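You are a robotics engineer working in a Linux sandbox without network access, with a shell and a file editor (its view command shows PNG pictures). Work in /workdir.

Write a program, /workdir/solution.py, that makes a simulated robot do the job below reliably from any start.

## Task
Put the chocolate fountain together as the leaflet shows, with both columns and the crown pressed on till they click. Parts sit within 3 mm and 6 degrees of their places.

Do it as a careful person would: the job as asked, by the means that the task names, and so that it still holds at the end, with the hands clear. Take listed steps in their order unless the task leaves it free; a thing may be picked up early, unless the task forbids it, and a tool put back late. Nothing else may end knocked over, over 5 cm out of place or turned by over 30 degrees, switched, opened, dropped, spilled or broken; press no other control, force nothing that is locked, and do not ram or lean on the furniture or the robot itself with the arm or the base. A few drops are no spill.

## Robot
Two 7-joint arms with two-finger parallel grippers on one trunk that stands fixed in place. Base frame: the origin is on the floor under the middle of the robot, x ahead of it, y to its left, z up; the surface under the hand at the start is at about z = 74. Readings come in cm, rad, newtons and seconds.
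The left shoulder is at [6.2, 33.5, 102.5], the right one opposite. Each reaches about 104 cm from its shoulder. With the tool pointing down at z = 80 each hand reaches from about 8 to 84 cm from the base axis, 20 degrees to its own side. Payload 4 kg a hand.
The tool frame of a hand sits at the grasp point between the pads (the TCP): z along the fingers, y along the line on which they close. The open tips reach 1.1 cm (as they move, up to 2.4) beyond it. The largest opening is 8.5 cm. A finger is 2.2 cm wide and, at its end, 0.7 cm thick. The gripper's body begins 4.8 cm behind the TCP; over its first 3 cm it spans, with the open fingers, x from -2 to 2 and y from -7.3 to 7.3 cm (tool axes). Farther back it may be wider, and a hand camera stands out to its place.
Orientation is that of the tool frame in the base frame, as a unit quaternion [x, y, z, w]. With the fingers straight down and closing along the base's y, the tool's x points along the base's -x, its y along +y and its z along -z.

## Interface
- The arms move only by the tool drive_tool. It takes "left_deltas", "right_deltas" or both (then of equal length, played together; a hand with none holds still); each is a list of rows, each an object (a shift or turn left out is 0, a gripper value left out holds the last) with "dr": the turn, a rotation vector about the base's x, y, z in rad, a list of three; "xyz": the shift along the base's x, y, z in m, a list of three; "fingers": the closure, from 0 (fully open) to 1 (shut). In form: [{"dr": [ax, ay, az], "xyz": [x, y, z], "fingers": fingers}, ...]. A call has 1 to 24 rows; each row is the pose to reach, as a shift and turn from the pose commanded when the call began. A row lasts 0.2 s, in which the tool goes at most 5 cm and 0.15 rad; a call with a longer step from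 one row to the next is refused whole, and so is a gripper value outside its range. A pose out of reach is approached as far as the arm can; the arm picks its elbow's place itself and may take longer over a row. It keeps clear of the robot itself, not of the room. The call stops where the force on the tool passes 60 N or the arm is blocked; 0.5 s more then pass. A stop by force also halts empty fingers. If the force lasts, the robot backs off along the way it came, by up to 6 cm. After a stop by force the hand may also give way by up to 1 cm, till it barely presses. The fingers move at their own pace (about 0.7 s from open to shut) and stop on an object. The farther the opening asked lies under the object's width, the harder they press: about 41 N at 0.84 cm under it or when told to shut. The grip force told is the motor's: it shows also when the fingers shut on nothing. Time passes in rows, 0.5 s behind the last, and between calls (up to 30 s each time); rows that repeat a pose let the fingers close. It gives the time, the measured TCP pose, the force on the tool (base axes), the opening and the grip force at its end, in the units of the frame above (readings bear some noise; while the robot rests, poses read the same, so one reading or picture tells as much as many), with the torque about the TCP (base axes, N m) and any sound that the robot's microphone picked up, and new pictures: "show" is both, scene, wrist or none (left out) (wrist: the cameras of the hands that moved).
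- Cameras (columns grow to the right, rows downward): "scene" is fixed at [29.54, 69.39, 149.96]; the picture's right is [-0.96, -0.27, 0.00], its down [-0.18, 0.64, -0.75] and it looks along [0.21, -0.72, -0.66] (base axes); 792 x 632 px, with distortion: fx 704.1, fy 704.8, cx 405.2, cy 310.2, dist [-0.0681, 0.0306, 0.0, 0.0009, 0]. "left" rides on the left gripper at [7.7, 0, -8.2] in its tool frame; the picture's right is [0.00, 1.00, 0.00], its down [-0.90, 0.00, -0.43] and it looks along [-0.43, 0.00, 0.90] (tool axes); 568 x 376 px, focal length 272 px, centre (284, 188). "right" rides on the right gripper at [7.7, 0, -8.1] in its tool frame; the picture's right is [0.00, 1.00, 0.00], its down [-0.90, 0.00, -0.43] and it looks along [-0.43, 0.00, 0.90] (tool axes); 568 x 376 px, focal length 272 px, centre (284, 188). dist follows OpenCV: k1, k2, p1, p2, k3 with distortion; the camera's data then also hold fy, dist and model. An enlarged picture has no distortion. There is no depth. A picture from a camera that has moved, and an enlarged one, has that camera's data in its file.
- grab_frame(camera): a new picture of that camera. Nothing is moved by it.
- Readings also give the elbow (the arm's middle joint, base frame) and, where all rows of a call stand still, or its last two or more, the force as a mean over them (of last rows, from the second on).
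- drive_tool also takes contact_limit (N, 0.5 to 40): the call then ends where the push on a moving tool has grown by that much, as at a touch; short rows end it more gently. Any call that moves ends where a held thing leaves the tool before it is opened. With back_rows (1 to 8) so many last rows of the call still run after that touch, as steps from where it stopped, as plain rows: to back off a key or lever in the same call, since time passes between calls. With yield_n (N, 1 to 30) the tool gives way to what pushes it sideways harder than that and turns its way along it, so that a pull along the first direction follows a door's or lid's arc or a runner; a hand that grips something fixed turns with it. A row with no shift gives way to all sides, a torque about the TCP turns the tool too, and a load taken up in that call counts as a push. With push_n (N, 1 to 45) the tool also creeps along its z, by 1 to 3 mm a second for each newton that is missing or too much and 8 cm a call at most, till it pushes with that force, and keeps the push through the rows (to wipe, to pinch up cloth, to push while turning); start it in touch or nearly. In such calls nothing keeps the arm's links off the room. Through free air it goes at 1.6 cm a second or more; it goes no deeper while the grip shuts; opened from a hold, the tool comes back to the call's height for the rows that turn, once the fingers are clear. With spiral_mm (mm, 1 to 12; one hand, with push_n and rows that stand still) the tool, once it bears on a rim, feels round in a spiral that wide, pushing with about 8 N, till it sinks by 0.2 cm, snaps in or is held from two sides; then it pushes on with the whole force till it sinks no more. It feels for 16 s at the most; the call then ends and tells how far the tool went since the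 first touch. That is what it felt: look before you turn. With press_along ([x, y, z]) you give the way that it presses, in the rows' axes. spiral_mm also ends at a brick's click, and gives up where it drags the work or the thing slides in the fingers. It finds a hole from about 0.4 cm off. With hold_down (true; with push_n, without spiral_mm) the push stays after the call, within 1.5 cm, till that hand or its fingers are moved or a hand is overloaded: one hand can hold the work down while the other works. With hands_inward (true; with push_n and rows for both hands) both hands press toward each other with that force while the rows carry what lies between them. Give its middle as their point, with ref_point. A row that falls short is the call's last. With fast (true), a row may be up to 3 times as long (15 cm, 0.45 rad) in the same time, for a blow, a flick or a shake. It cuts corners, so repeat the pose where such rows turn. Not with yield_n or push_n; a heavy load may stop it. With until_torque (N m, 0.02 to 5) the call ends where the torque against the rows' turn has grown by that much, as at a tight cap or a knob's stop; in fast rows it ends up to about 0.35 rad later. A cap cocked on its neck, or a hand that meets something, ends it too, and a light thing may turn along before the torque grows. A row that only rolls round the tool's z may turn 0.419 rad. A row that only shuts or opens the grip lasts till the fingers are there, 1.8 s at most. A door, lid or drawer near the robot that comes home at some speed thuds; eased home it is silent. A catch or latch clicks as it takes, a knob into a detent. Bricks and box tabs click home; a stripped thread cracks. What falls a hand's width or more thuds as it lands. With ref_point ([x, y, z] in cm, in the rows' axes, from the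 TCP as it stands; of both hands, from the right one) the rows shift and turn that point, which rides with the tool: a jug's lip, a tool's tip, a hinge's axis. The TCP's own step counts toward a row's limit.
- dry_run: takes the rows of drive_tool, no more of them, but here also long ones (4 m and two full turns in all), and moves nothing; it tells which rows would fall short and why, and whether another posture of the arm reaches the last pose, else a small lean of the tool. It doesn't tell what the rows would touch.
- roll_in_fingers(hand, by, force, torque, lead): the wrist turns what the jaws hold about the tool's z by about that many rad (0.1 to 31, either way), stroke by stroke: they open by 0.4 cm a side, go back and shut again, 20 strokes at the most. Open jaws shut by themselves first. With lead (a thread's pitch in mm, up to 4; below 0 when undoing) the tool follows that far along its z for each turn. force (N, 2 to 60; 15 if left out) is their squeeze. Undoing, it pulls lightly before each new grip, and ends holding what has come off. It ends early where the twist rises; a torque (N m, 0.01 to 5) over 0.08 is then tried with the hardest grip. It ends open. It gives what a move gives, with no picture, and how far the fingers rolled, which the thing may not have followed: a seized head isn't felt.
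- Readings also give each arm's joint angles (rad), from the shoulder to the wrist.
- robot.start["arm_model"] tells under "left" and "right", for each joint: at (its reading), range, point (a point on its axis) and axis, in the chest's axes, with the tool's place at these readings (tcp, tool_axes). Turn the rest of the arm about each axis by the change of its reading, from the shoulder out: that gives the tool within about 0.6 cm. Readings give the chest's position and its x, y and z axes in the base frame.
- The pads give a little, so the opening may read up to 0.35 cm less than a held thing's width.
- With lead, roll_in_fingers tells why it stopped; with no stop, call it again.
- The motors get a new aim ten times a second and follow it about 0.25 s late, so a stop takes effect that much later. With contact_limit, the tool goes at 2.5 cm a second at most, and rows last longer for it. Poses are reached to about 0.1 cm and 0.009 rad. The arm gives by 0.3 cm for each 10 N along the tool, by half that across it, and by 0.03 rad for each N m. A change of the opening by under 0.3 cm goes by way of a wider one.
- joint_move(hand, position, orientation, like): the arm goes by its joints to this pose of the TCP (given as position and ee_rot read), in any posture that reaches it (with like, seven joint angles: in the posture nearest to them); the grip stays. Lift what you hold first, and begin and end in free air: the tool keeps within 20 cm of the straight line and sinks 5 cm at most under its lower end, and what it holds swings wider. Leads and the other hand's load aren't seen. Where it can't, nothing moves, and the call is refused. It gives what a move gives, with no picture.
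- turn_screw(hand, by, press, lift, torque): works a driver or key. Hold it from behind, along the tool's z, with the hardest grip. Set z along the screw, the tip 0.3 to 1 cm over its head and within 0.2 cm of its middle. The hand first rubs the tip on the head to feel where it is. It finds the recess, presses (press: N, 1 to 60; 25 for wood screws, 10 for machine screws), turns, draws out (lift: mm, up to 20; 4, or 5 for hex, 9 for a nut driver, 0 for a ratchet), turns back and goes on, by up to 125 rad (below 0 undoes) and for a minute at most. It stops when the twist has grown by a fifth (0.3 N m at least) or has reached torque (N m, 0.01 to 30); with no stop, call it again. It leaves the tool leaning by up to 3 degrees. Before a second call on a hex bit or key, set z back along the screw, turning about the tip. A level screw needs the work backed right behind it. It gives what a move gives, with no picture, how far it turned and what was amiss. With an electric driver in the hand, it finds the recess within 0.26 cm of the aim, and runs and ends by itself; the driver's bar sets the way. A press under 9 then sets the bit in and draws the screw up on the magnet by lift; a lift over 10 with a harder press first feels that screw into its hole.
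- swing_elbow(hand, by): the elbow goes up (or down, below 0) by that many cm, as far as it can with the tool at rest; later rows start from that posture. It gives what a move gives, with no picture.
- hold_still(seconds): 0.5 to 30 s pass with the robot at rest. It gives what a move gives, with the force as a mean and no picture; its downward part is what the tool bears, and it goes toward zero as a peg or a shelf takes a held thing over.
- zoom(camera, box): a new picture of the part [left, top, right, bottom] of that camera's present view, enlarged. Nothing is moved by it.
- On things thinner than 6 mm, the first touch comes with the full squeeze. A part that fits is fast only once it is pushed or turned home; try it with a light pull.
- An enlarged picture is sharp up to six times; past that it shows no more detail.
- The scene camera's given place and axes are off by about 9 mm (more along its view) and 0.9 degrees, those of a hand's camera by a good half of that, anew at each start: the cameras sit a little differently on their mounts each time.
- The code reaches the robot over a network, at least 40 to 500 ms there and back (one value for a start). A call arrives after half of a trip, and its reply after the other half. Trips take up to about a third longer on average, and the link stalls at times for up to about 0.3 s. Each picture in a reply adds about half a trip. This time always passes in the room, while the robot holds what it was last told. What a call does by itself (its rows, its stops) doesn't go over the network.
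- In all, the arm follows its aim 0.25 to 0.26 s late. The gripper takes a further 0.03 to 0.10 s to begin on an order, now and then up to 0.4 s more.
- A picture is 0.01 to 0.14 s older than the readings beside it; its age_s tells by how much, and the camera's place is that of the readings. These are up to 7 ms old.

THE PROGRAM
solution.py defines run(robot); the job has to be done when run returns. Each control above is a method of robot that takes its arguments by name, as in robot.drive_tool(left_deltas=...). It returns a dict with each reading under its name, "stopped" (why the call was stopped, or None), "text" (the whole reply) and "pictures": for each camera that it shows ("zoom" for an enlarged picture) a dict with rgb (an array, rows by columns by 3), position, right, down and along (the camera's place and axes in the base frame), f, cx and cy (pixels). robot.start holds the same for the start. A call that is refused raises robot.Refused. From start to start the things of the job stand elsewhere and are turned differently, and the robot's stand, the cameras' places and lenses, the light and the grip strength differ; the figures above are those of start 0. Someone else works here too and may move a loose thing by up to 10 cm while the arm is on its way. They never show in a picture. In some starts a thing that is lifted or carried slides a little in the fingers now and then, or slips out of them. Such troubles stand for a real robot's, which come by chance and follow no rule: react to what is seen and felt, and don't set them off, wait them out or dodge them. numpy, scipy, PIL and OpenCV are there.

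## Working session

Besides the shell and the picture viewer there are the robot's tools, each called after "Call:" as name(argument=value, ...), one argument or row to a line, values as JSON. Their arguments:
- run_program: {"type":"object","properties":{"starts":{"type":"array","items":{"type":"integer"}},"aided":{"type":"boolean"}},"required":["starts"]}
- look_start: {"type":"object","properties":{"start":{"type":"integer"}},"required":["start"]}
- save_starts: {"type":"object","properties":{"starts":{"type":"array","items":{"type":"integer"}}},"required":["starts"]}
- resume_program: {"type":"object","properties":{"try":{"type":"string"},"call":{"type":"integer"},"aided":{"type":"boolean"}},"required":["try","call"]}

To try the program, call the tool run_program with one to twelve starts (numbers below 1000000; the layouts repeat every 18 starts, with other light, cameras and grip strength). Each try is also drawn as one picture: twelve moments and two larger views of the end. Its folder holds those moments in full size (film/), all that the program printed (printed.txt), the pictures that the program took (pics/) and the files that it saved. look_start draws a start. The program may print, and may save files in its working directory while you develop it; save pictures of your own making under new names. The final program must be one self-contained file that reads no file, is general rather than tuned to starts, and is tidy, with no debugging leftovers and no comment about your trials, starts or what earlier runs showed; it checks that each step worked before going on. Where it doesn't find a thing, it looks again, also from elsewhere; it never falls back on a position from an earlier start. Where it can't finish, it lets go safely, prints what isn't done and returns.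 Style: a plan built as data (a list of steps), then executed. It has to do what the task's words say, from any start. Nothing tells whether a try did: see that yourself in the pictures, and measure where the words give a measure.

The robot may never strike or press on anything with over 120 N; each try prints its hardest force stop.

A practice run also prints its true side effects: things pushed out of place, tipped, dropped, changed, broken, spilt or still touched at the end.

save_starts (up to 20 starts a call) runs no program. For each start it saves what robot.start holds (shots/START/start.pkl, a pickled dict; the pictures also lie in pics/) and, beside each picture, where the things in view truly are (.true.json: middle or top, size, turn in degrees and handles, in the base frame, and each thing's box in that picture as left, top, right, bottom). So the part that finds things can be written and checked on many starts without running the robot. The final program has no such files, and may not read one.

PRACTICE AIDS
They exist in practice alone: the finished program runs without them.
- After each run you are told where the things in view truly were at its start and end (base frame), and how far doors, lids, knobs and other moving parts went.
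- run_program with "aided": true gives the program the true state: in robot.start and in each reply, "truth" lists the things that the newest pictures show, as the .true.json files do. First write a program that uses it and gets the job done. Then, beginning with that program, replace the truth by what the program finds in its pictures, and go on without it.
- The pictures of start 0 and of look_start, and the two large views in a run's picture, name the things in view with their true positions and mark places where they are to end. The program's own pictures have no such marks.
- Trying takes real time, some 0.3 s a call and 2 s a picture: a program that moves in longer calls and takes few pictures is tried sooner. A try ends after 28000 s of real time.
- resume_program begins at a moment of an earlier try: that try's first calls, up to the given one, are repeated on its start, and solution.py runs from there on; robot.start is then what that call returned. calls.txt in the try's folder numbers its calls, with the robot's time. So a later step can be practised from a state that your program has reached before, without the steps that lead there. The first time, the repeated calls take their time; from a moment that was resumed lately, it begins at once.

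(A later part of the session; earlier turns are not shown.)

View /workdir/v/sc0.png

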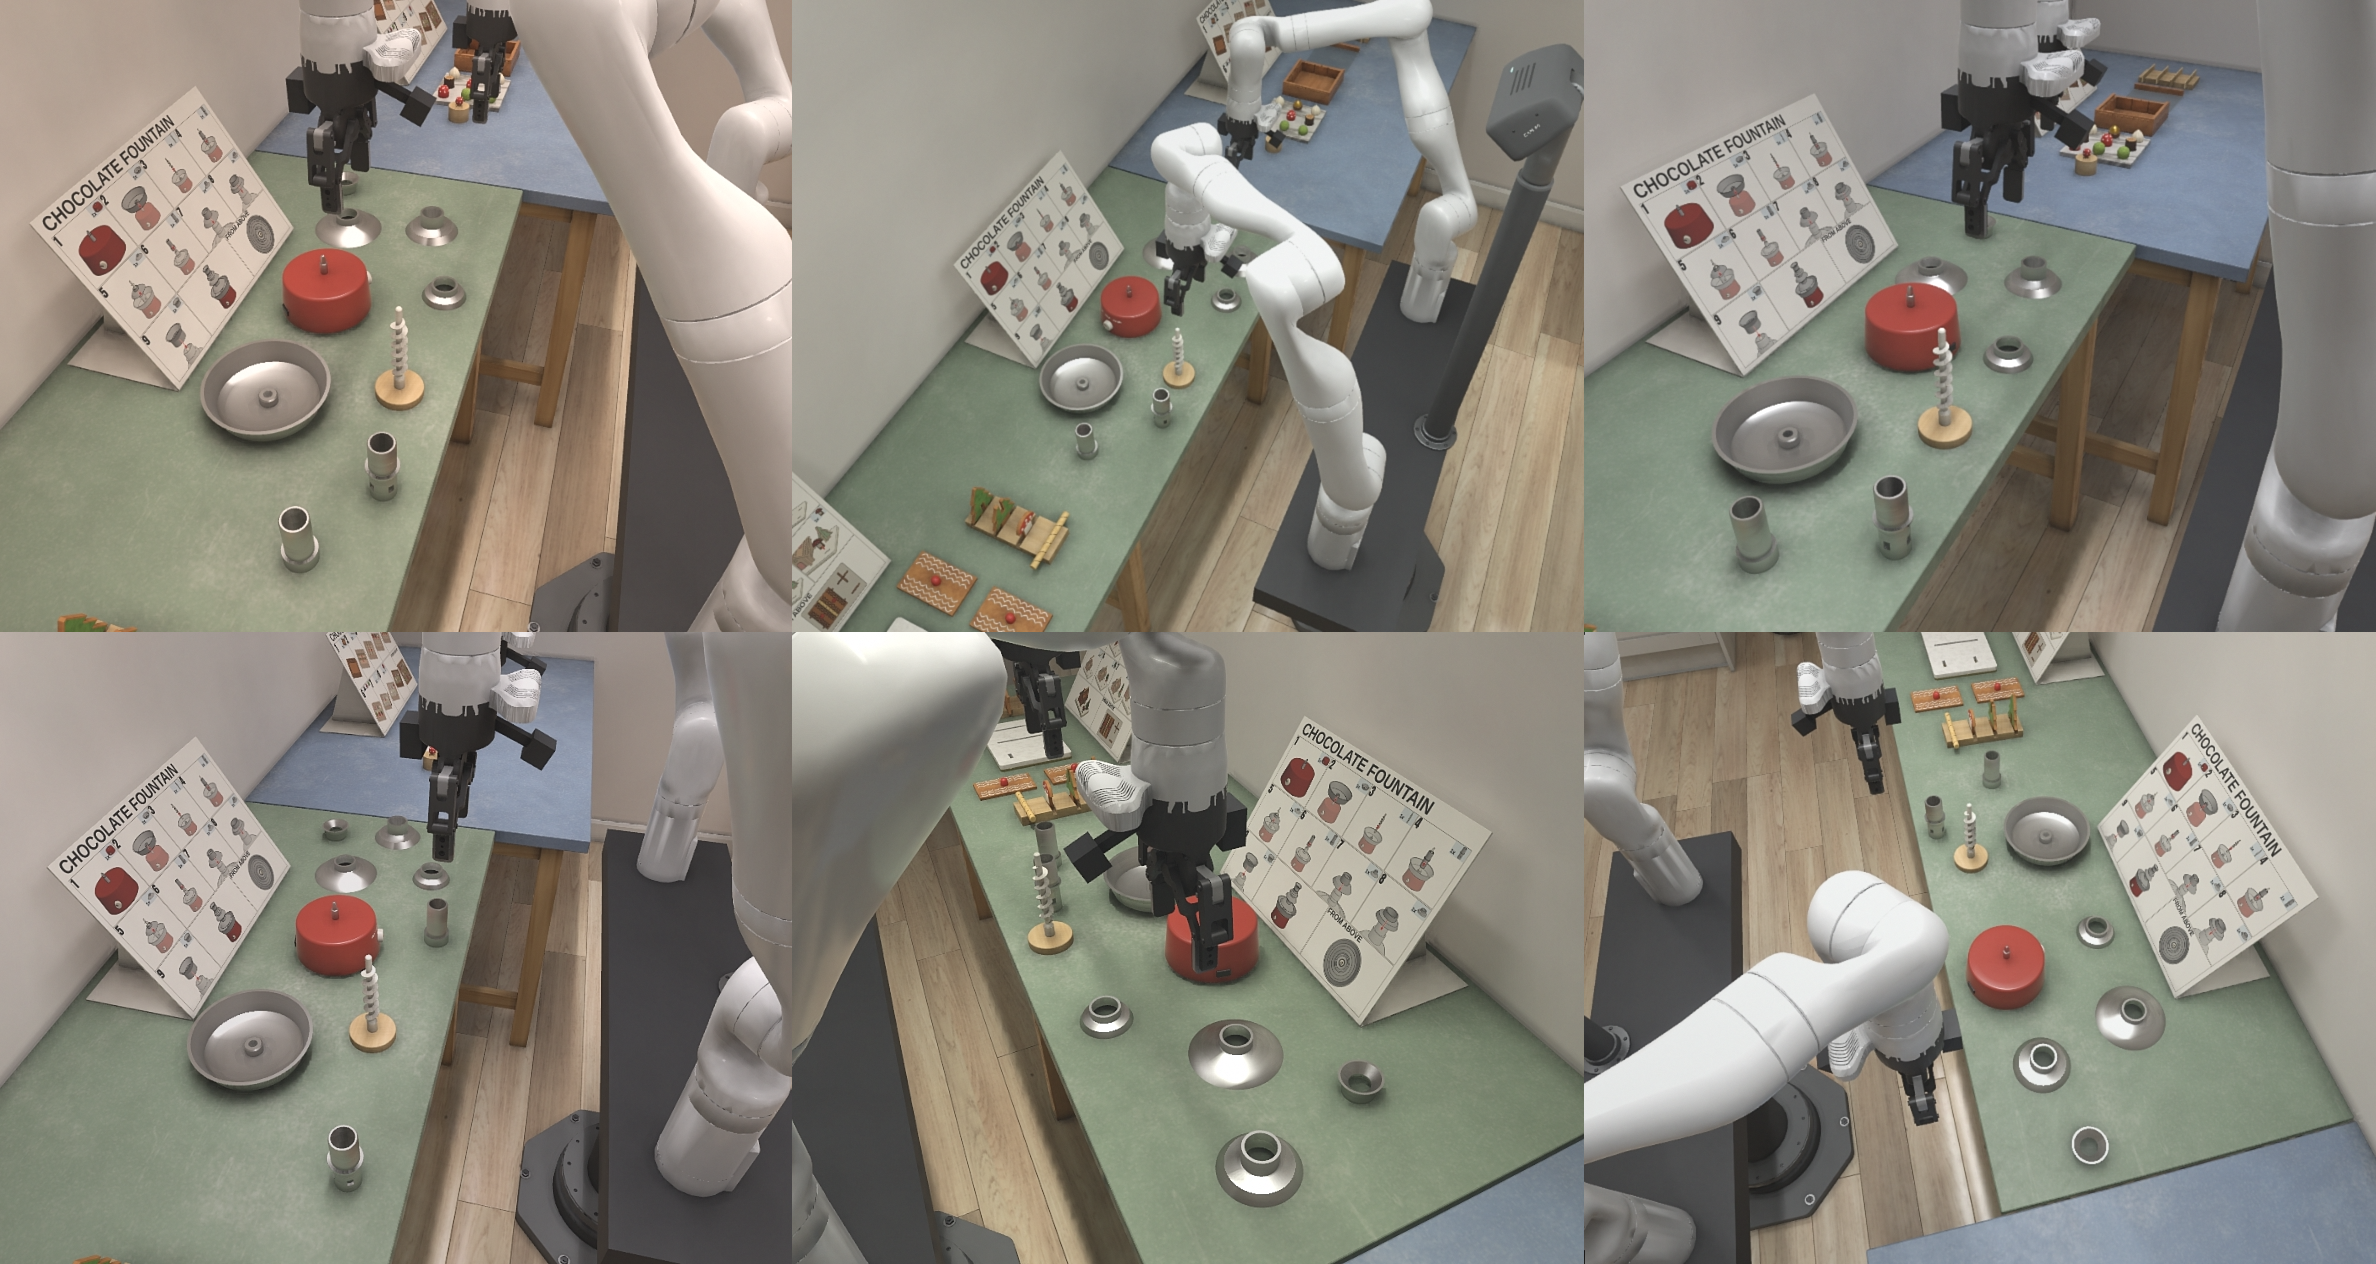

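```bash
cd /workdir; cat > lib0.py <<'EOF'
import numpy as np, pickle, json
from scipy.spatial.transform import Rotation as Rot
from PIL import Image
DOWN = Rot.from_quat([0,1,0,0])
def down(yaw=0.0): return Rot.from_rotvec([0,0,yaw])*DOWN
class Rig:
    def __init__(s, robot):
        s.r=robot; s.last=robot.start
        s.cmd={h:(np.array(s.last[h+'_position']),Rot.from_quat(s.last[h+'_ee_rot'])) for h in ('left','right')}
        s.state=dict(robot.start)
    def upd(s,rep):
        s.last=rep; s.state.update(rep); return rep
    def pos(s,h): return np.array(s.state[h+'_position'])
    def rot(s,h): return Rot.from_quat(s.state[h+'_ee_rot'])
    def move(s,h,p=None,R=None,fingers=None,step=4.0,astep=0.12,hold=0,verbose=False,**kw):
        p0,R0=s.cmd[h]
        p=p0 if p is None else np.array(p,float); R=R0 if R is None else R
        rv=(R*R0.inv()).as_rotvec()
        n=max(1,int(np.ceil(np.linalg.norm(p-p0)/step)),int(np.ceil(np.linalg.norm(rv)/astep)))
        ts=[(i+1)/n for i in range(n)]+[1]*hold
        t0=0
        while ts:
            c,ts=ts[:24],ts[24:]
            rows=[{'xyz':list((p-p0)*(t-t0)/100),'dr':list(rv*(t-t0))} for t in c]
            if fingers is not None:
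                for r in rows: r['fingers']=fingers
            rep=s.upd(s.r.drive_tool(**{h+'_deltas':rows},**kw))
            t0=c[-1]
            if verbose: print(rep['text'])
            if rep['stopped']:
                print('STOP',rep['stopped'])
                s.cmd[h]=(s.pos(h),s.rot(h)); return rep
        s.cmd[h]=(p,R)
        return rep
def save(name,pic):
    Image.fromarray(pic['rgb']).save(name+'.png')
    json.dump({k:(v.tolist() if hasattr(v,'tolist') else v) for k,v in pic.items() if k!='rgb'},open(name+'.json','w'))
def proj(pic,P):
    d=np.array(P)-pic['position']; z=d@pic['along']
    return np.array([pic['cx']+pic['f']*(d@pic['right'])/z, pic['cy']+pic['f']*(d@pic['down'])/z]),z
EOF
cat lib0.py > solution.py; cat >> solution.py <<'EOF'
def run(robot):
    g=Rig(robot)
    print(robot.start['truth'])
    T={t['name']:t for t in robot.start['truth']}
    g.move('left',[45,35,110])
    rep=g.move('right',[62,-8,103],Rot.from_rotvec([0,-0.5,0])*DOWN,fingers=0,show='wrist',verbose=True)
    print({k:v for k,v in rep.items() if k not in('pictures','text','truth')})
    pic=rep['pictures']['right']; save('leaf',pic)
    (u,v),z=proj(pic,T['fountain leaflet']['centre'])
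    print(u,v,z)
    k=0
    for j in (-1,0,1):
        for i in (-1,1):
            r=robot.zoom(camera='right',box=[int(u+i*75-90),int(v+j*55-45),int(u+i*75+90),int(v+j*55+45)])
            print(r['text'])
            save(f'leaf{k}',r['pictures']['zoom']);k+=1
EOF
```

```text
(no output)
```

Call:
run_program(
  starts=[0],
  aided=true,
)

```text
start 0: the program ran to its end; ended at 10 s after 8 calls; force stops 0; side effects: none; picture: runs/002_start0/film.png
truly, at the start (base frame, cm): fountain base middle [65.1, -10.8, 79.1], turned -45.0 degrees; fountain basin middle [65.7, 11.1, 76.0], turned -88.0 degrees; fountain auger middle [48.7, 4.1, 82.7], turned -102.0 degrees; large fountain tier middle [69.5, -32.5, 75.6], turned 89.0 degrees; middle fountain tier middle [54.4, -36.0, 76.0], turned -100.0 degrees; small fountain tier middle [47.7, -18.4, 75.2], turned -130.0 degrees; lower fountain column middle [45.9, 20.4, 78.7], turned -171.0 degrees; upper fountain column middle [52.4, 31.8, 77.9], turned -158.0 degrees; fountain crown middle [74.5, -45.0, 75.3], turned 79.0 degrees; peg stand middle [48.7, 4.1, 75.4], turned -102.0 degrees; fountain leaflet middle [88.6, -8.0, 87.3], turned -90.0 degrees
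truly, at the end (base frame, cm): fountain base middle [65.1, -10.8, 79.1], turned -45.0 degrees; fountain basin middle [65.7, 11.1, 76.0], turned -88.0 degrees; fountain auger middle [48.7, 4.1, 82.7], turned -102.0 degrees; large fountain tier middle [69.5, -32.5, 75.6], turned 89.0 degrees; middle fountain tier middle [54.4, -36.0, 76.0], turned -100.0 degrees; small fountain tier middle [47.7, -18.4, 75.2], turned -130.0 degrees; lower fountain column middle [45.9, 20.4, 78.7], turned -171.0 degrees; upper fountain column middle [52.4, 31.8, 77.9], turned -158.0 degrees; fountain crown middle [74.5, -45.0, 75.3], turned 79.0 degrees; fountain leaflet middle [88.6, -8.0, 87.3], turned -90.0 degrees; peg stand middle [48.7, 4.1, 75.4], turned -102.0 degrees; toadstool biscuit middle [58.7, 49.5, 77.9], turned -90.0 degrees; wafer roll middle [53.7, 49.5, 76.3], turned -90.0 degrees; short fir biscuit middle [63.7, 49.5, 78.7], turned -90.0 degrees; short biscuit rack middle [61.2, 49.5, 75.0], turned -90.0 degrees; pointed fir biscuit middle [68.7, 49.5, 79.5], turned -90.0 degrees
fountain column', 'centre': [52.4, 31.8, 77.9], 'size': [4.3, 4.3, 7.9], 'yaw': -158.0, 'tilt': 0, 'foot_top_z': [74.0, 81.9]}, {'name': 'fountain crown', 'centre': [74.5, -45.0, 75.3], 'size': [5.6, 5.6, 2.6], 'yaw': 79.0, 'tilt': 0, 'foot_top_z': [74.0, 76.6]}, {'name': 'peg stand', 'centre': [48.7, 4.1, 75.4], 'size': [7.0, 7.0, 2.8], 'yaw': -102.0, 'tilt': 0, 'foot_top_z': [74.0, 76.8]}, {'name': 'fountain leaflet', 'centre': [88.6, -8.0, 87.3], 'size': [42.0, 19.3, 26.5], 'yaw': -90.0, 'tilt': 0, 'foot_top_z': [74.0, 100.5]}]
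time: 5.2
left_position: [44.9, 35.13, 110.21]
left_ee_rot: [-0.001, 1.0, 0.0, 0.0]
left_ft_force: [0.1, 0.0, 0.9]
left_ft_torque: [0.02, -0.01, -0.01]
left_grip_width: 8.52
left_gripper_force: 0.0
left_joint angles: [-0.527, 0.232, -0.609, 1.457, 0.133, 1.494, 3.061]
left_elbow: [13.73, 38.0, 143.27]
right_position: [62.19, -8.33, 102.76]
right_ee_rot: [0.0, 0.969, -0.001, 0.248]
right_ft_force: [-0.3, -0.1, 0.9]
right_ft_torque: [0.0, -0.01, 0.0]
right_grip_width: 8.51
right_gripper_force: 0.0
right_joint angles: [-0.079, 0.726, -1.162, 1.426, 1.136, 1.21, 1.932]
right_elbow: [33.49, -36.0, 134.21]
right joints allow a turn about the tool's z of: [6.283, -1.222]
chest position: [0.0, -0.02, 102.48]
chest axes: [[1.0, 0.0001, 0.0], [-0.0001, 1.0, 0.0], [0.0, 0.0, 1.0]]
{'stopped': None, 'time': 5.2, 'left_position': [44.9, 35.13, 110.21], 'left_ee_rot': [-0.001, 1.0, 0.0, 0.0], 'left_ft_force': [0.1, 0.0, 0.9], 'left_ft_torque': [0.02, -0.01, -0.01], 'left_grip_width': 8.52, 'left_gripper_force': 0.0, 'left_joint angles': [-0.527, 0.232, -0.609, 1.457, 0.133, 1.494, 3.061], 'left_elbow': [13.73, 38.0, 143.27], 'right_position': [62.19, -8.33, 102.76], 'right_ee_rot': [0.0, 0.969, -0.001, 0.248], 'right_ft_force': [-0.3, -0.1, 0.9], 'right_ft_torque': [0.0, -0.01, 0.0], 'right_grip_width': 8.51, 'right_gripper_force': 0.0, 'right_joint angles': [-0.079, 0.726, -1.162, 1.426, 1.136, 1.21, 1.932], 'right_elbow': [33.49, -36.0, 134.21], "right joints allow a turn about the tool's z of": [6.283, -1.222], 'chest position': [0.0, -0.02, 102.48], 'chest axes': [[1.0, 0.0001, 0.0], [-0.0001, 1.0, 0.0], [0.0, 0.0, 1.0]]}
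286.4244881653801 230.10764563037483 41.148301
3.16 times; it has an f, cx and cy of its own
3.16 times; it has an f, cx and cy of its own
3.16 times; it has an f, cx and cy of its own
3.16 times; it has an f, cx and cy of its own
3.16 times; it has an f, cx and cy of its own
3.16 times; it has an f, cx and cy of its own
```

```bash
cd /workdir; ls -R runs/002_start0 | head -60; cat runs/002_start0/calls.txt; python3 -c "
from PIL import Image
ims=[Image.open(f'runs/002_start0/leaf{k}.png') for k in range(6)]
w,h=ims[0].size;print(w,h)
W=Image.new('RGB',(2*w,3*h))
for k,im in enumerate(ims): W.paste(im,(w*(k%2),h*(k//2)))
W.rotate(180).resize((int(3*w),int(4.5*h)),Image.LANCZOS).save('v/leaf.png')
"
```

```text
runs/002_start0:
calls.txt
film
film.png
leaf.json
leaf.png
leaf0.json
leaf0.png
leaf1.json
leaf1.png
leaf2.json
leaf2.png
leaf3.json
leaf3.png
leaf4.json
leaf4.png
leaf5.json
leaf5.png
pics
printed.txt
solution.py

runs/002_start0/film:
00_0s.png
01_0s.png
02_0s.png
03_5s.png
04_5s.png
05_5s.png
06_5s.png
07_5s.png
08_5s.png
09_10s.png
10_10s.png
11_10s.png

runs/002_start0/pics:
000_left.json
000_left.png
000_right.json
000_right.png
000_scene.json
000_scene.png
002_right.json
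002_right.png
004_zoom.json
004_zoom.png
005_zoom.json
005_zoom.png
006_zoom.json
006_zoom.png
007_zoom.json
007_zoom.png
008_zoom.json
008_zoom.png
009_zoom.json
009_zoom.png
1 2.5 s drive_tool
2 5.2 s drive_tool
3 5.9 s zoom
4 6.5 s zoom
5 7.2 s zoom
6 7.9 s zoom
7 8.6 s zoom
8 9.3 s zoom
568 376
```

View /workdir/v/leaf.png

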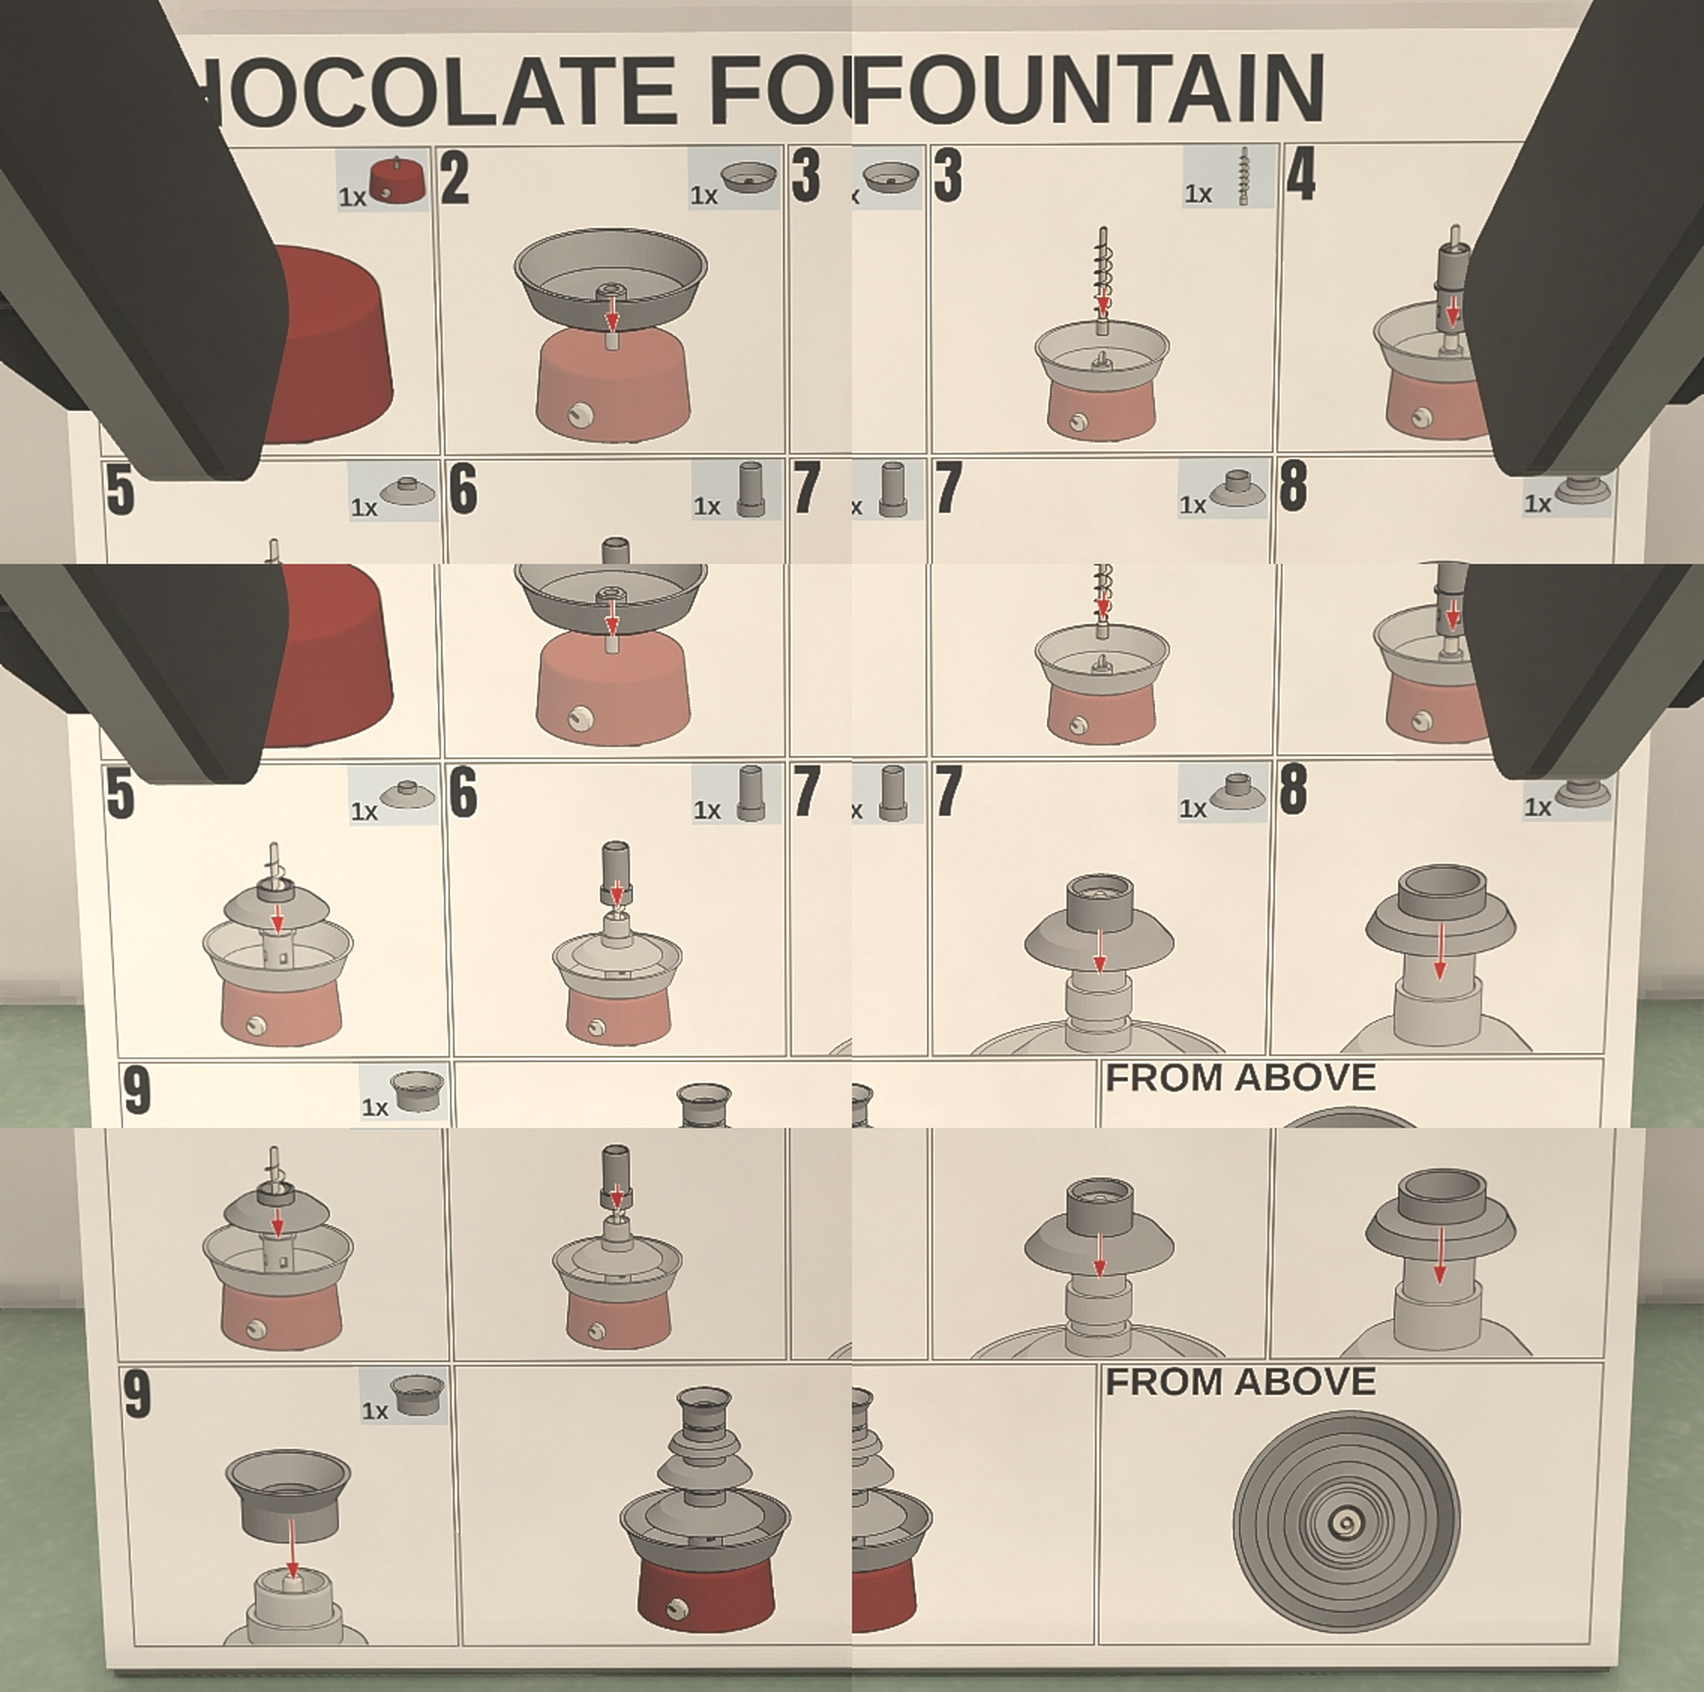

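```bash
cd /workdir; cat >> lib0.py <<'EOF'
def zoom_on(robot,h,pic,P,half):
    (u,v),z=proj(pic,P)
    hh=max(376/12,pic['f']*half/z); hw=hh*568/376
    u=min(max(u,hw),568-hw); v=min(max(v,hh),376-hh)
    return robot.zoom(camera=h,box=[float(u-hw),float(v-hh),float(u+hw),float(v+hh)])['pictures']['zoom']
CAM=np.array([7.7,0,-8.15]); CAL=np.array([-0.43,0,0.903])
def view_pose(P,dist,elev,yaw=0,off=0.15):
    # camera looks at P from distance dist; elev = angle of sight line from straight down
    R=Rot.from_rotvec([0,0,yaw])*Rot.from_rotvec([0,-(elev-0.4445+off),0])*DOWN
    d=Rot.from_rotvec([0,0,yaw]).apply([np.sin(elev),0,-np.cos(elev)])
    return np.array(P)-d*dist-R.apply(CAM),R
EOF
cat lib0.py > solution.py; cat >> solution.py <<'EOF'
def run(robot):
    g=Rig(robot)
    T={t['name']:t for t in robot.start['truth']}
    g.move('left',[45,35,110])
    for h,names in (('right',['fountain base','large fountain tier','middle fountain tier','small fountain tier','fountain crown']),('left',['fountain basin','fountain auger','lower fountain column','upper fountain column'])):
        for n in names:
            t=T[n]; P=np.array(t['centre']); half=max(t['size'])*0.6
            nm=n.replace('fountain','').replace(' ','')
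            if n=='fountain base': P=np.array([P[0],P[1],83]); half=2.5
            for k,(dist,el) in enumerate(((26,0.0),(26,1.0))):
                p,R=view_pose(P,dist,el,off=0.3 if k==0 else 0.1)
                q=g.cmd[h][0].copy(); q[2]=max(q[2],102); g.move(h,q)
                g.move(h,[p[0],p[1],max(p[2],102)],R)
                rep=g.move(h,p,R,show='wrist')
                pic=rep['pictures'][h]; save(f'{nm}{k}w',pic)
                save(f'{nm}{k}',zoom_on(robot,h,pic,P,half))
                if n=='fountain auger' and k==1:
                    save(f'{nm}2',zoom_on(robot,h,pic,P+[0,0,-5.5],2.5))
                    save(f'{nm}3',zoom_on(robot,h,pic,P+[0,0,5.5],2.5))
        q=g.cmd[h][0].copy(); q[2]=max(q[2],102); g.move(h,q)
        g.move(h,[45,-35 if h=='right' else 35,110],DOWN)
EOF
cat > mont.py <<'EOF'
import sys
from PIL import Image, ImageDraw
def mont(files,out,cols=3,rot=False,scale=1.0,label=True):
    ims=[Image.open(f).convert('RGB') for f in files]
    w=max(i.size[0] for i in ims);h=max(i.size[1] for i in ims)
    W=Image.new('RGB',(cols*w,((len(ims)+cols-1)//cols)*h))
    for k,im in enumerate(ims):
        if rot: im=im.rotate(180)
        if label: ImageDraw.Draw(im).text((3,3),'/'.join(files[k].split('/')[-3:]),fill=(255,255,0))
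        W.paste(im,(w*(k%cols),h*(k//cols)))
    if scale!=1: W=W.resize((int(W.size[0]*scale),int(W.size[1]*scale)),Image.LANCZOS)
    W.save(out)
if __name__=='__main__':
    mont(sys.argv[5:],sys.argv[1],int(sys.argv[2]),bool(int(sys.argv[3])),float(sys.argv[4]))
EOF
```

```text
(no output)
```

Call:
run_program(
  starts=[0],
  aided=true,
)

```text
start 0: the program ran to its end; ended at 139 s after 79 calls; force stops 0; side effects: none; picture: runs/003_start0/film.png
truly, at the start (base frame, cm): fountain base middle [65.1, -10.8, 79.1], turned -45.0 degrees; fountain basin middle [65.7, 11.1, 76.0], turned -88.0 degrees; fountain auger middle [48.7, 4.1, 82.7], turned -102.0 degrees; large fountain tier middle [69.5, -32.5, 75.6], turned 89.0 degrees; middle fountain tier middle [54.4, -36.0, 76.0], turned -100.0 degrees; small fountain tier middle [47.7, -18.4, 75.2], turned -130.0 degrees; lower fountain column middle [45.9, 20.4, 78.7], turned -171.0 degrees; upper fountain column middle [52.4, 31.8, 77.9], turned -158.0 degrees; fountain crown middle [74.5, -45.0, 75.3], turned 79.0 degrees; peg stand middle [48.7, 4.1, 75.4], turned -102.0 degrees; fountain leaflet middle [88.6, -8.0, 87.3], turned -90.0 degrees
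truly, at the end (base frame, cm): fountain base middle [65.1, -10.8, 79.1], turned -45.0 degrees; fountain basin middle [65.7, 11.1, 76.0], turned -88.0 degrees; fountain auger middle [48.7, 4.1, 82.7], turned -102.0 degrees; large fountain tier middle [69.5, -32.5, 75.6], turned 89.0 degrees; middle fountain tier middle [54.4, -36.0, 76.0], turned -100.0 degrees; small fountain tier middle [47.7, -18.4, 75.2], turned -130.0 degrees; lower fountain column middle [45.9, 20.4, 78.7], turned -171.0 degrees; upper fountain column middle [52.4, 31.8, 77.9], turned -158.0 degrees; fountain crown middle [74.5, -45.0, 75.3], turned 79.0 degrees
```

```bash
cd /workdir; R=runs/003_start0; python3 mont.py v/a.png 3 1 1 $R/{base0,base1,auger0,auger1,auger2,auger3,basin0,basin1,base1w}.png;  python3 mont.py v/b.png 3 1 1 $R/{largetier0,middletier0,smalltier0,largetier1,middletier1,smalltier1,crown0,lowercolumn0,uppercolumn0,crown1,lowercolumn1,uppercolumn1}.png
```

```text
(no output)
```

View /workdir/v/a.png

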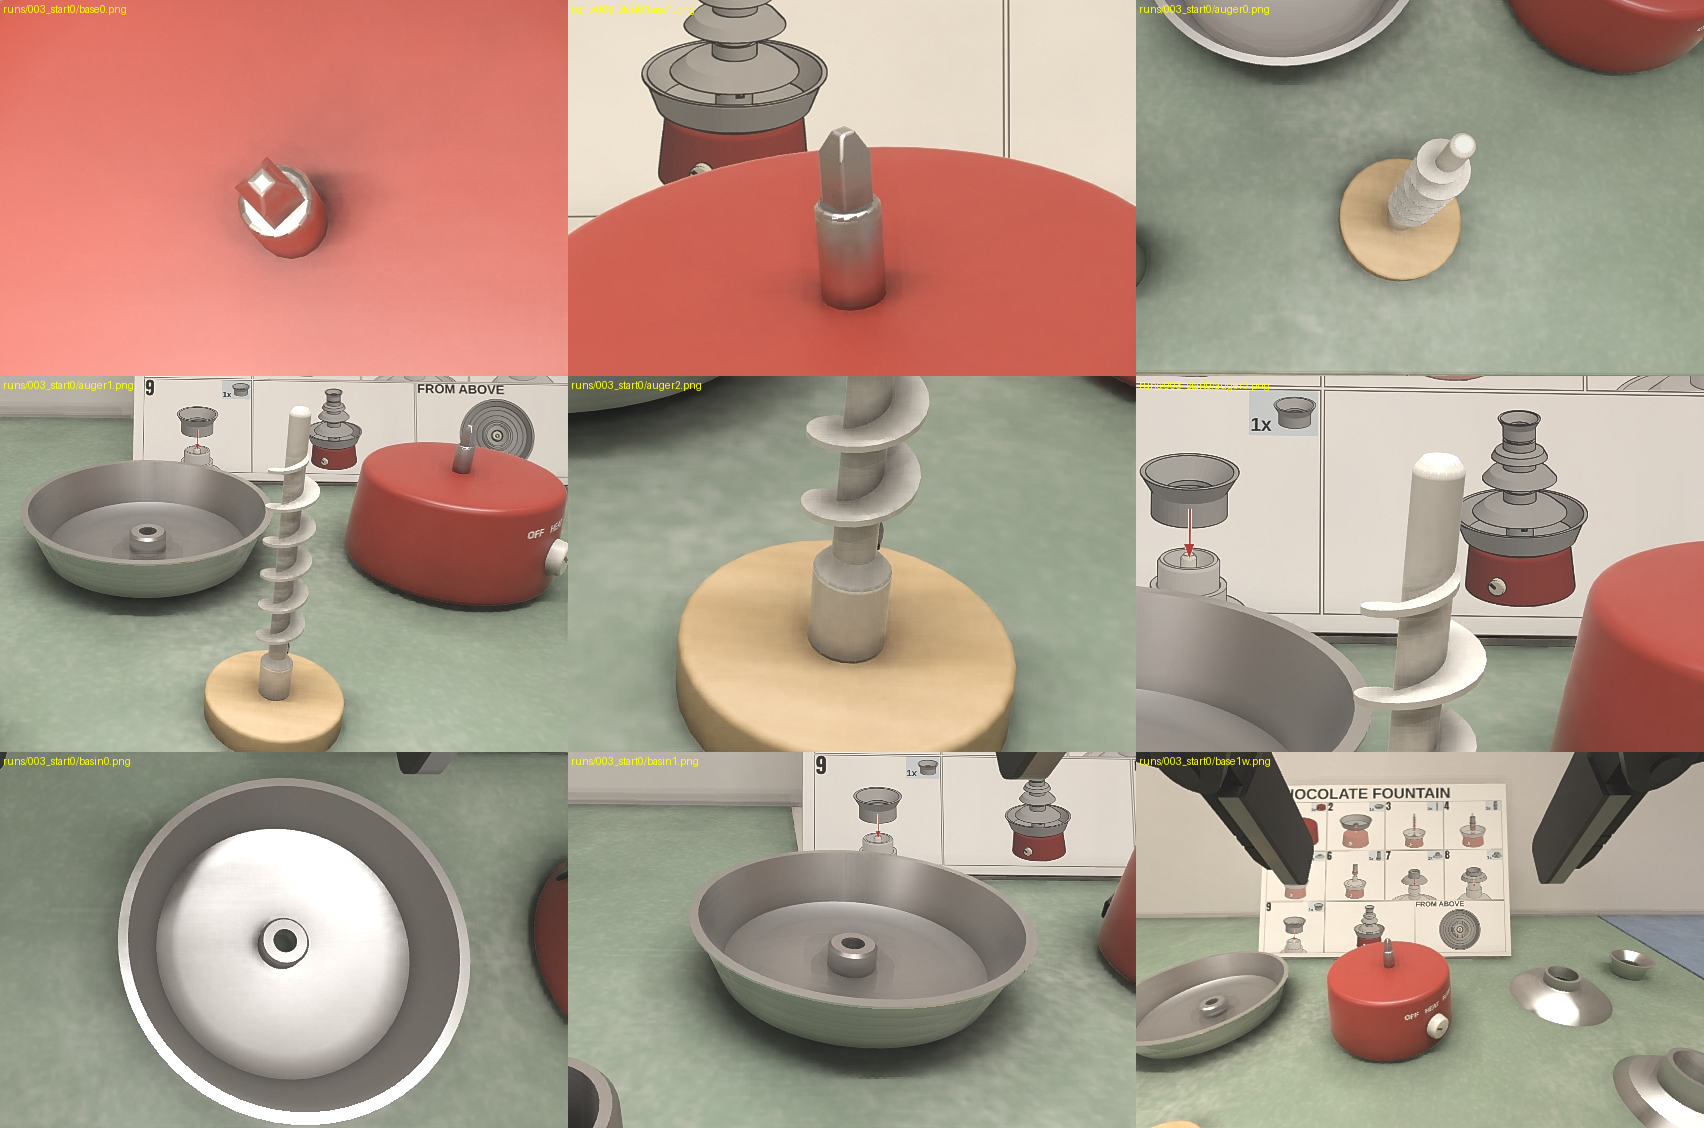

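View /workdir/v/b.png

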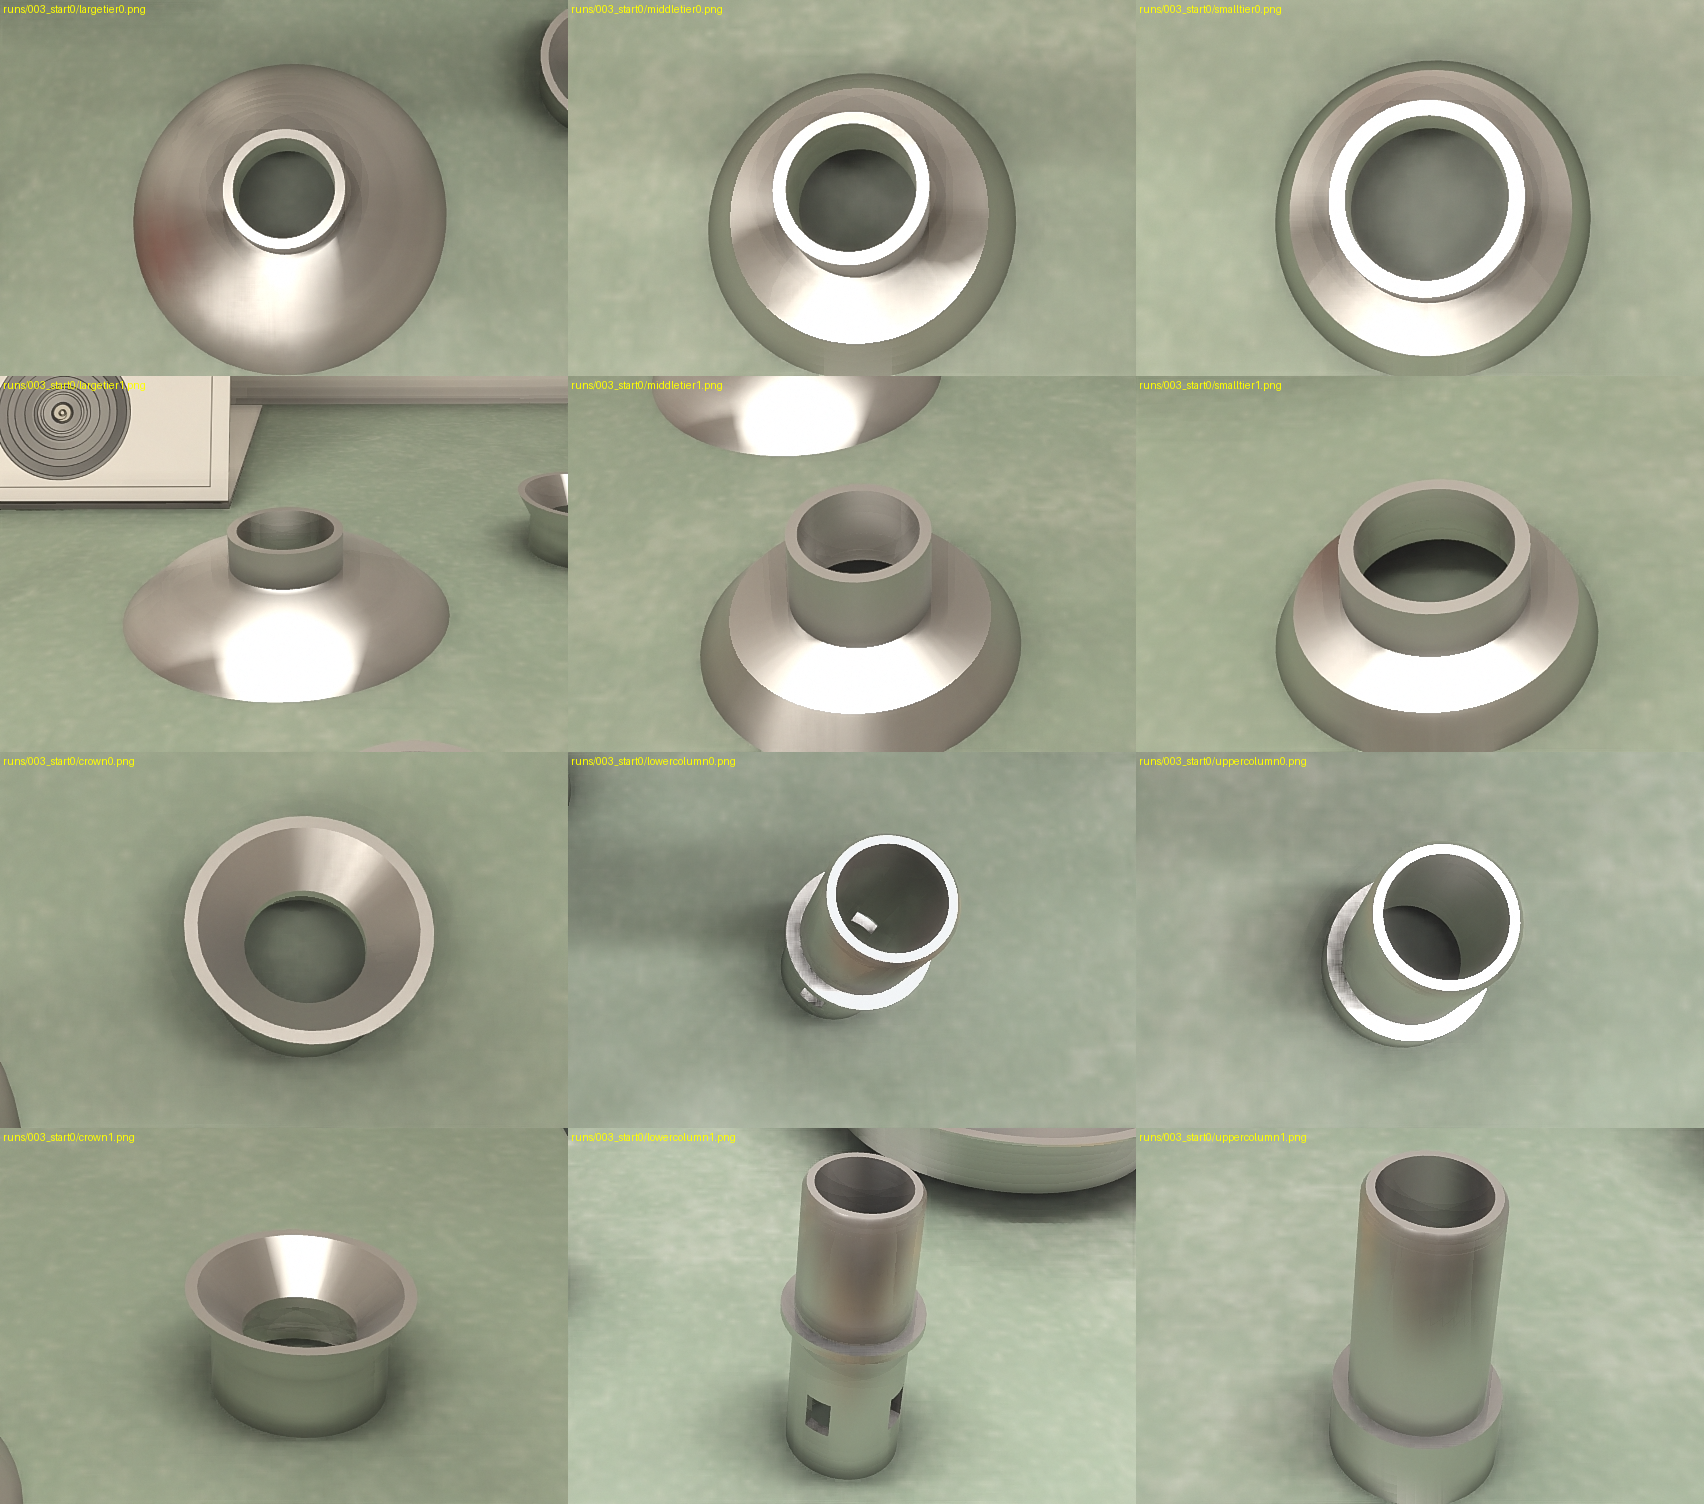

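```bash
cd /workdir; cat > lib1.py <<'EOF'
import numpy as np, pickle, json
from scipy.spatial.transform import Rotation as Rot
from PIL import Image
def lean(yaw,t):
    # camera on the far side, fingers pointing outwards along yaw
    return Rot.from_rotvec([0,0,yaw])*Rot.from_rotvec([0,-t,0])*Rot.from_quat([1,0,0,0])
def tip(w): return 1.1+np.sqrt(5.715**2-(w/2-0.5)**2)-4.36
SH={'left':np.array([6.2,33.5]),'right':np.array([6.2,-33.5])}
def az(h,P): d=np.array(P[:2])-SH[h]; return np.arctan2(d[1],d[0])
class Rig:
    def __init__(s, robot):
        s.r=robot; s.last=robot.start
        s.state=dict(robot.start)
    def upd(s,rep):
        s.last=rep; s.state.update(rep); return rep
    def pos(s,h): return np.array(s.state[h+'_position'])
    def rot(s,h): return Rot.from_quat(s.state[h+'_ee_rot'])
    def say(s,h,tag=''):
        extra={k:v for k,v in s.last.items() if not k.startswith(('left','right','chest')) and k not in ('text','pictures','truth','time','stopped')}
        print(tag,s.state['time'],s.pos(h),'F',s.state[h+'_ft_force'],'T',s.state[h+'_ft_torque'],'w',s.state[h+'_grip_width'],s.state[h+'_gripper_force'],s.last['stopped'] or '',extra or '')
    def move(s,h,p=None,R=None,fingers=None,step=4.0,astep=0.12,hold=0,rv=None,**kw):
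        p0,R0=s.pos(h),s.rot(h)
        p=p0 if p is None else np.array(p,float); R=R0 if R is None else R
        if rv is None: rv=(R*R0.inv()).as_rotvec()
        rv=np.array(rv,float)
        n=max(1,int(np.ceil(np.linalg.norm(p-p0)/step)),int(np.ceil(np.linalg.norm(rv)/astep)))
        ts=[(i+1)/n for i in range(n)]+[1]*hold
        t0=0
        while ts:
            c,ts=ts[:24],ts[24:]
            rows=[{'xyz':list((p-p0)*(t-t0)/100),'dr':list(rv*(t-t0))} for t in c]
            if fingers is not None:
                for r in rows: r['fingers']=fingers
            k=dict(kw)
            if ts: k.pop('show',None)
            rep=s.upd(s.r.drive_tool(**{h+'_deltas':rows},**k))
            t0=c[-1]
            if rep['stopped']:
                if 'contact_limit' not in kw: print('STOP',rep['stopped'])
                return rep
        return rep
    def exact(s,h,p,R,n=2,verbose=False,**kw):
        for i in range(n+1):
            s.move(h,p,R,**kw)
            e=s.pos(h)-p; a=(s.rot(h)*R.inv()).as_rotvec()
            if verbose: print('  err',i,e.round(2),a.round(4))
            if np.abs(e).max()<0.03 and np.abs(a).max()<0.003: break
    def grab(s,h,name=None):
        rep=s.r.grab_frame(camera=h); pic=rep['pictures'][h]
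        if 'truth' in rep: s.truth={t['name']:t for t in rep['truth']}
        if name: save(name,dict(pic,tcp=s.pos(h),quat=s.rot(h).as_quat(),width=s.state[h+'_grip_width']))
        return pic
def save(name,pic):
    Image.fromarray(pic['rgb']).save(name+'.png')
    json.dump({k:(v.tolist() if hasattr(v,'tolist') else v) for k,v in pic.items() if k!='rgb'},open(name+'.json','w'))
def proj(pic,P):
    d=np.array(P)-pic['position']; z=d@pic['along']
    return np.array([pic['cx']+pic['f']*(d@pic['right'])/z, pic['cy']+pic['f']*(d@pic['down'])/z]),z
def zoom_on(robot,h,pic,P,half):
    (u,v),z=proj(pic,P)
    hh=min(188,max(376/12,pic['f']*half/z)); hw=hh*568/376
    u=min(max(u,hw),568-hw); v=min(max(v,hh),376-hh)
    return robot.zoom(camera=h,box=[float(u-hw),float(v-hh),float(u+hw),float(v+hh)])['pictures']['zoom']
EOF
cat lib1.py > solution.py; cat >> solution.py <<'EOF'
def run(robot):
    g=Rig(robot)
    T={t['name']:t for t in robot.start['truth']}
    t=0.6
    for h,y in (('left',30),('right',-30)):
        g.move(h,[45,y,108])
        print(g.last['text'].split('\n')[-3], g.state[h+'_joint angles'])
        g.move(h,rv=[0,0,-np.pi if h=='right' else np.pi],astep=0.4)
        print(g.last['text'].split('\n')[-3], g.state[h+'_joint angles'])
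        g.exact(h,[52,y,105],lean(0,t),verbose=True,n=4)
        print(g.state[h+'_joint angles'])
        g.grab(h,h+'_survey')
    # table touches
    h='right'
    for f,tt in ((0,0),(0.25,0),(0.5,0),(0.75,0),(1,0),(0.5,0.6)):
        g.exact(h,[58,-24,79],lean(0,tt),fingers=f,hold=3,verbose=True)
        g.grab(h,f'fing{int(f*100)}_{int(tt*10)}')
        g.move(h,[58,-24,73],step=0.25,contact_limit=3); g.say(h,f'touch {f} {tt}')
        if f==0: print(g.last['text'])
        g.move(h,[58,-24,79])
    g.move(h,[52,-30,105],lean(0,t))
    # undersides
    PARTS=[('fountain auger','left',0.8,13.6+1.4,0.9,3),('lower fountain column','left',3.4,8.0,1.2,6),('upper fountain column','left',3.4,6.4,1.2,6),('fountain basin','left',2.4,1.8,0.9,5),
           ('large fountain tier','right',4.3,3.3,0.9,7),('small fountain tier','right',4.3,2.6,0.9,7),('middle fountain tier','right',4.3,3.5,0.9,7),('fountain crown','right',5.6,2.5,1.0,8)]
    for n,h,w,hz,a,op in PARTS:
        nm=n.replace('fountain','').replace(' ','')
        o='left' if h=='right' else 'right'; sg=1 if h=='left' else -1
        P=np.array(T[n]['centre']); P[2]=74+hz
        R=lean(az(h,P)+(0.5 if n=='fountain basin' else 0)*0,t); p=P-R.apply([0,0,tip(w)-a])
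        g.move(h,[p[0],p[1],100],R,fingers=1-op/8.5)
        g.exact(h,p+[0,0,5],R); g.grab(h,nm+'_pre')
        g.move(h,p,R,contact_limit=5,step=0.5); g.say(h,nm+' down %s'%p.round(2))
        g.grab(h,nm+'_at')
        g.move(h,fingers=1); g.say(h,'closed')
        g.grab(h,nm+'_closed')
        g.move(h,p+[0,0,3],step=0.5); g.say(h,'lifted')
        g.move(h,[p[0],p[1],108]); g.grab(h,nm+'_held')
        # turn the underside towards the other hand
        Q=Rot.from_rotvec([-sg*1.2,0,0]); R2=Q*lean(-sg*0.9,t)
        p2=np.array([52,sg*8,112.])
        g.move(h,p2,R2)
        bottom=g.pos(h)+(g.rot(h)*R.inv()).apply(np.array([P[0],P[1],T[n]['foot_top_z'][0]])-p)
        Ro=lean(sg*1.3,1.9); al=Ro.apply([-0.43+0.15,0,0.93])
        po=bottom-al*22-Ro.apply([7.7,0,-8.15])
        g.move(o,po,Ro); g.say(o,'observer %s'%po.round(1))
        pic=g.grab(o,nm+'_underw'); save(nm+'_under',zoom_on(robot,o,pic,bottom,max(2,T[n]['size'][0]*0.6) if n!='fountain basin' else 3))
        g.move(o,[52,-sg*30,108],lean(0,t))
        g.move(h,[p[0],p[1],108],R); g.grab(h,nm+'_held2')
        g.exact(h,p+[0,0,3],R)
        g.move(h,p-[0,0,0.3],R,contact_limit=4,step=0.3); g.say(h,'put back')
        g.move(h,fingers=1-op/8.5)
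        g.move(h,[p[0],p[1],104])
        g.move(h,[52,sg*30,108],lean(0,t))
EOF
```

```text
(no output)
```

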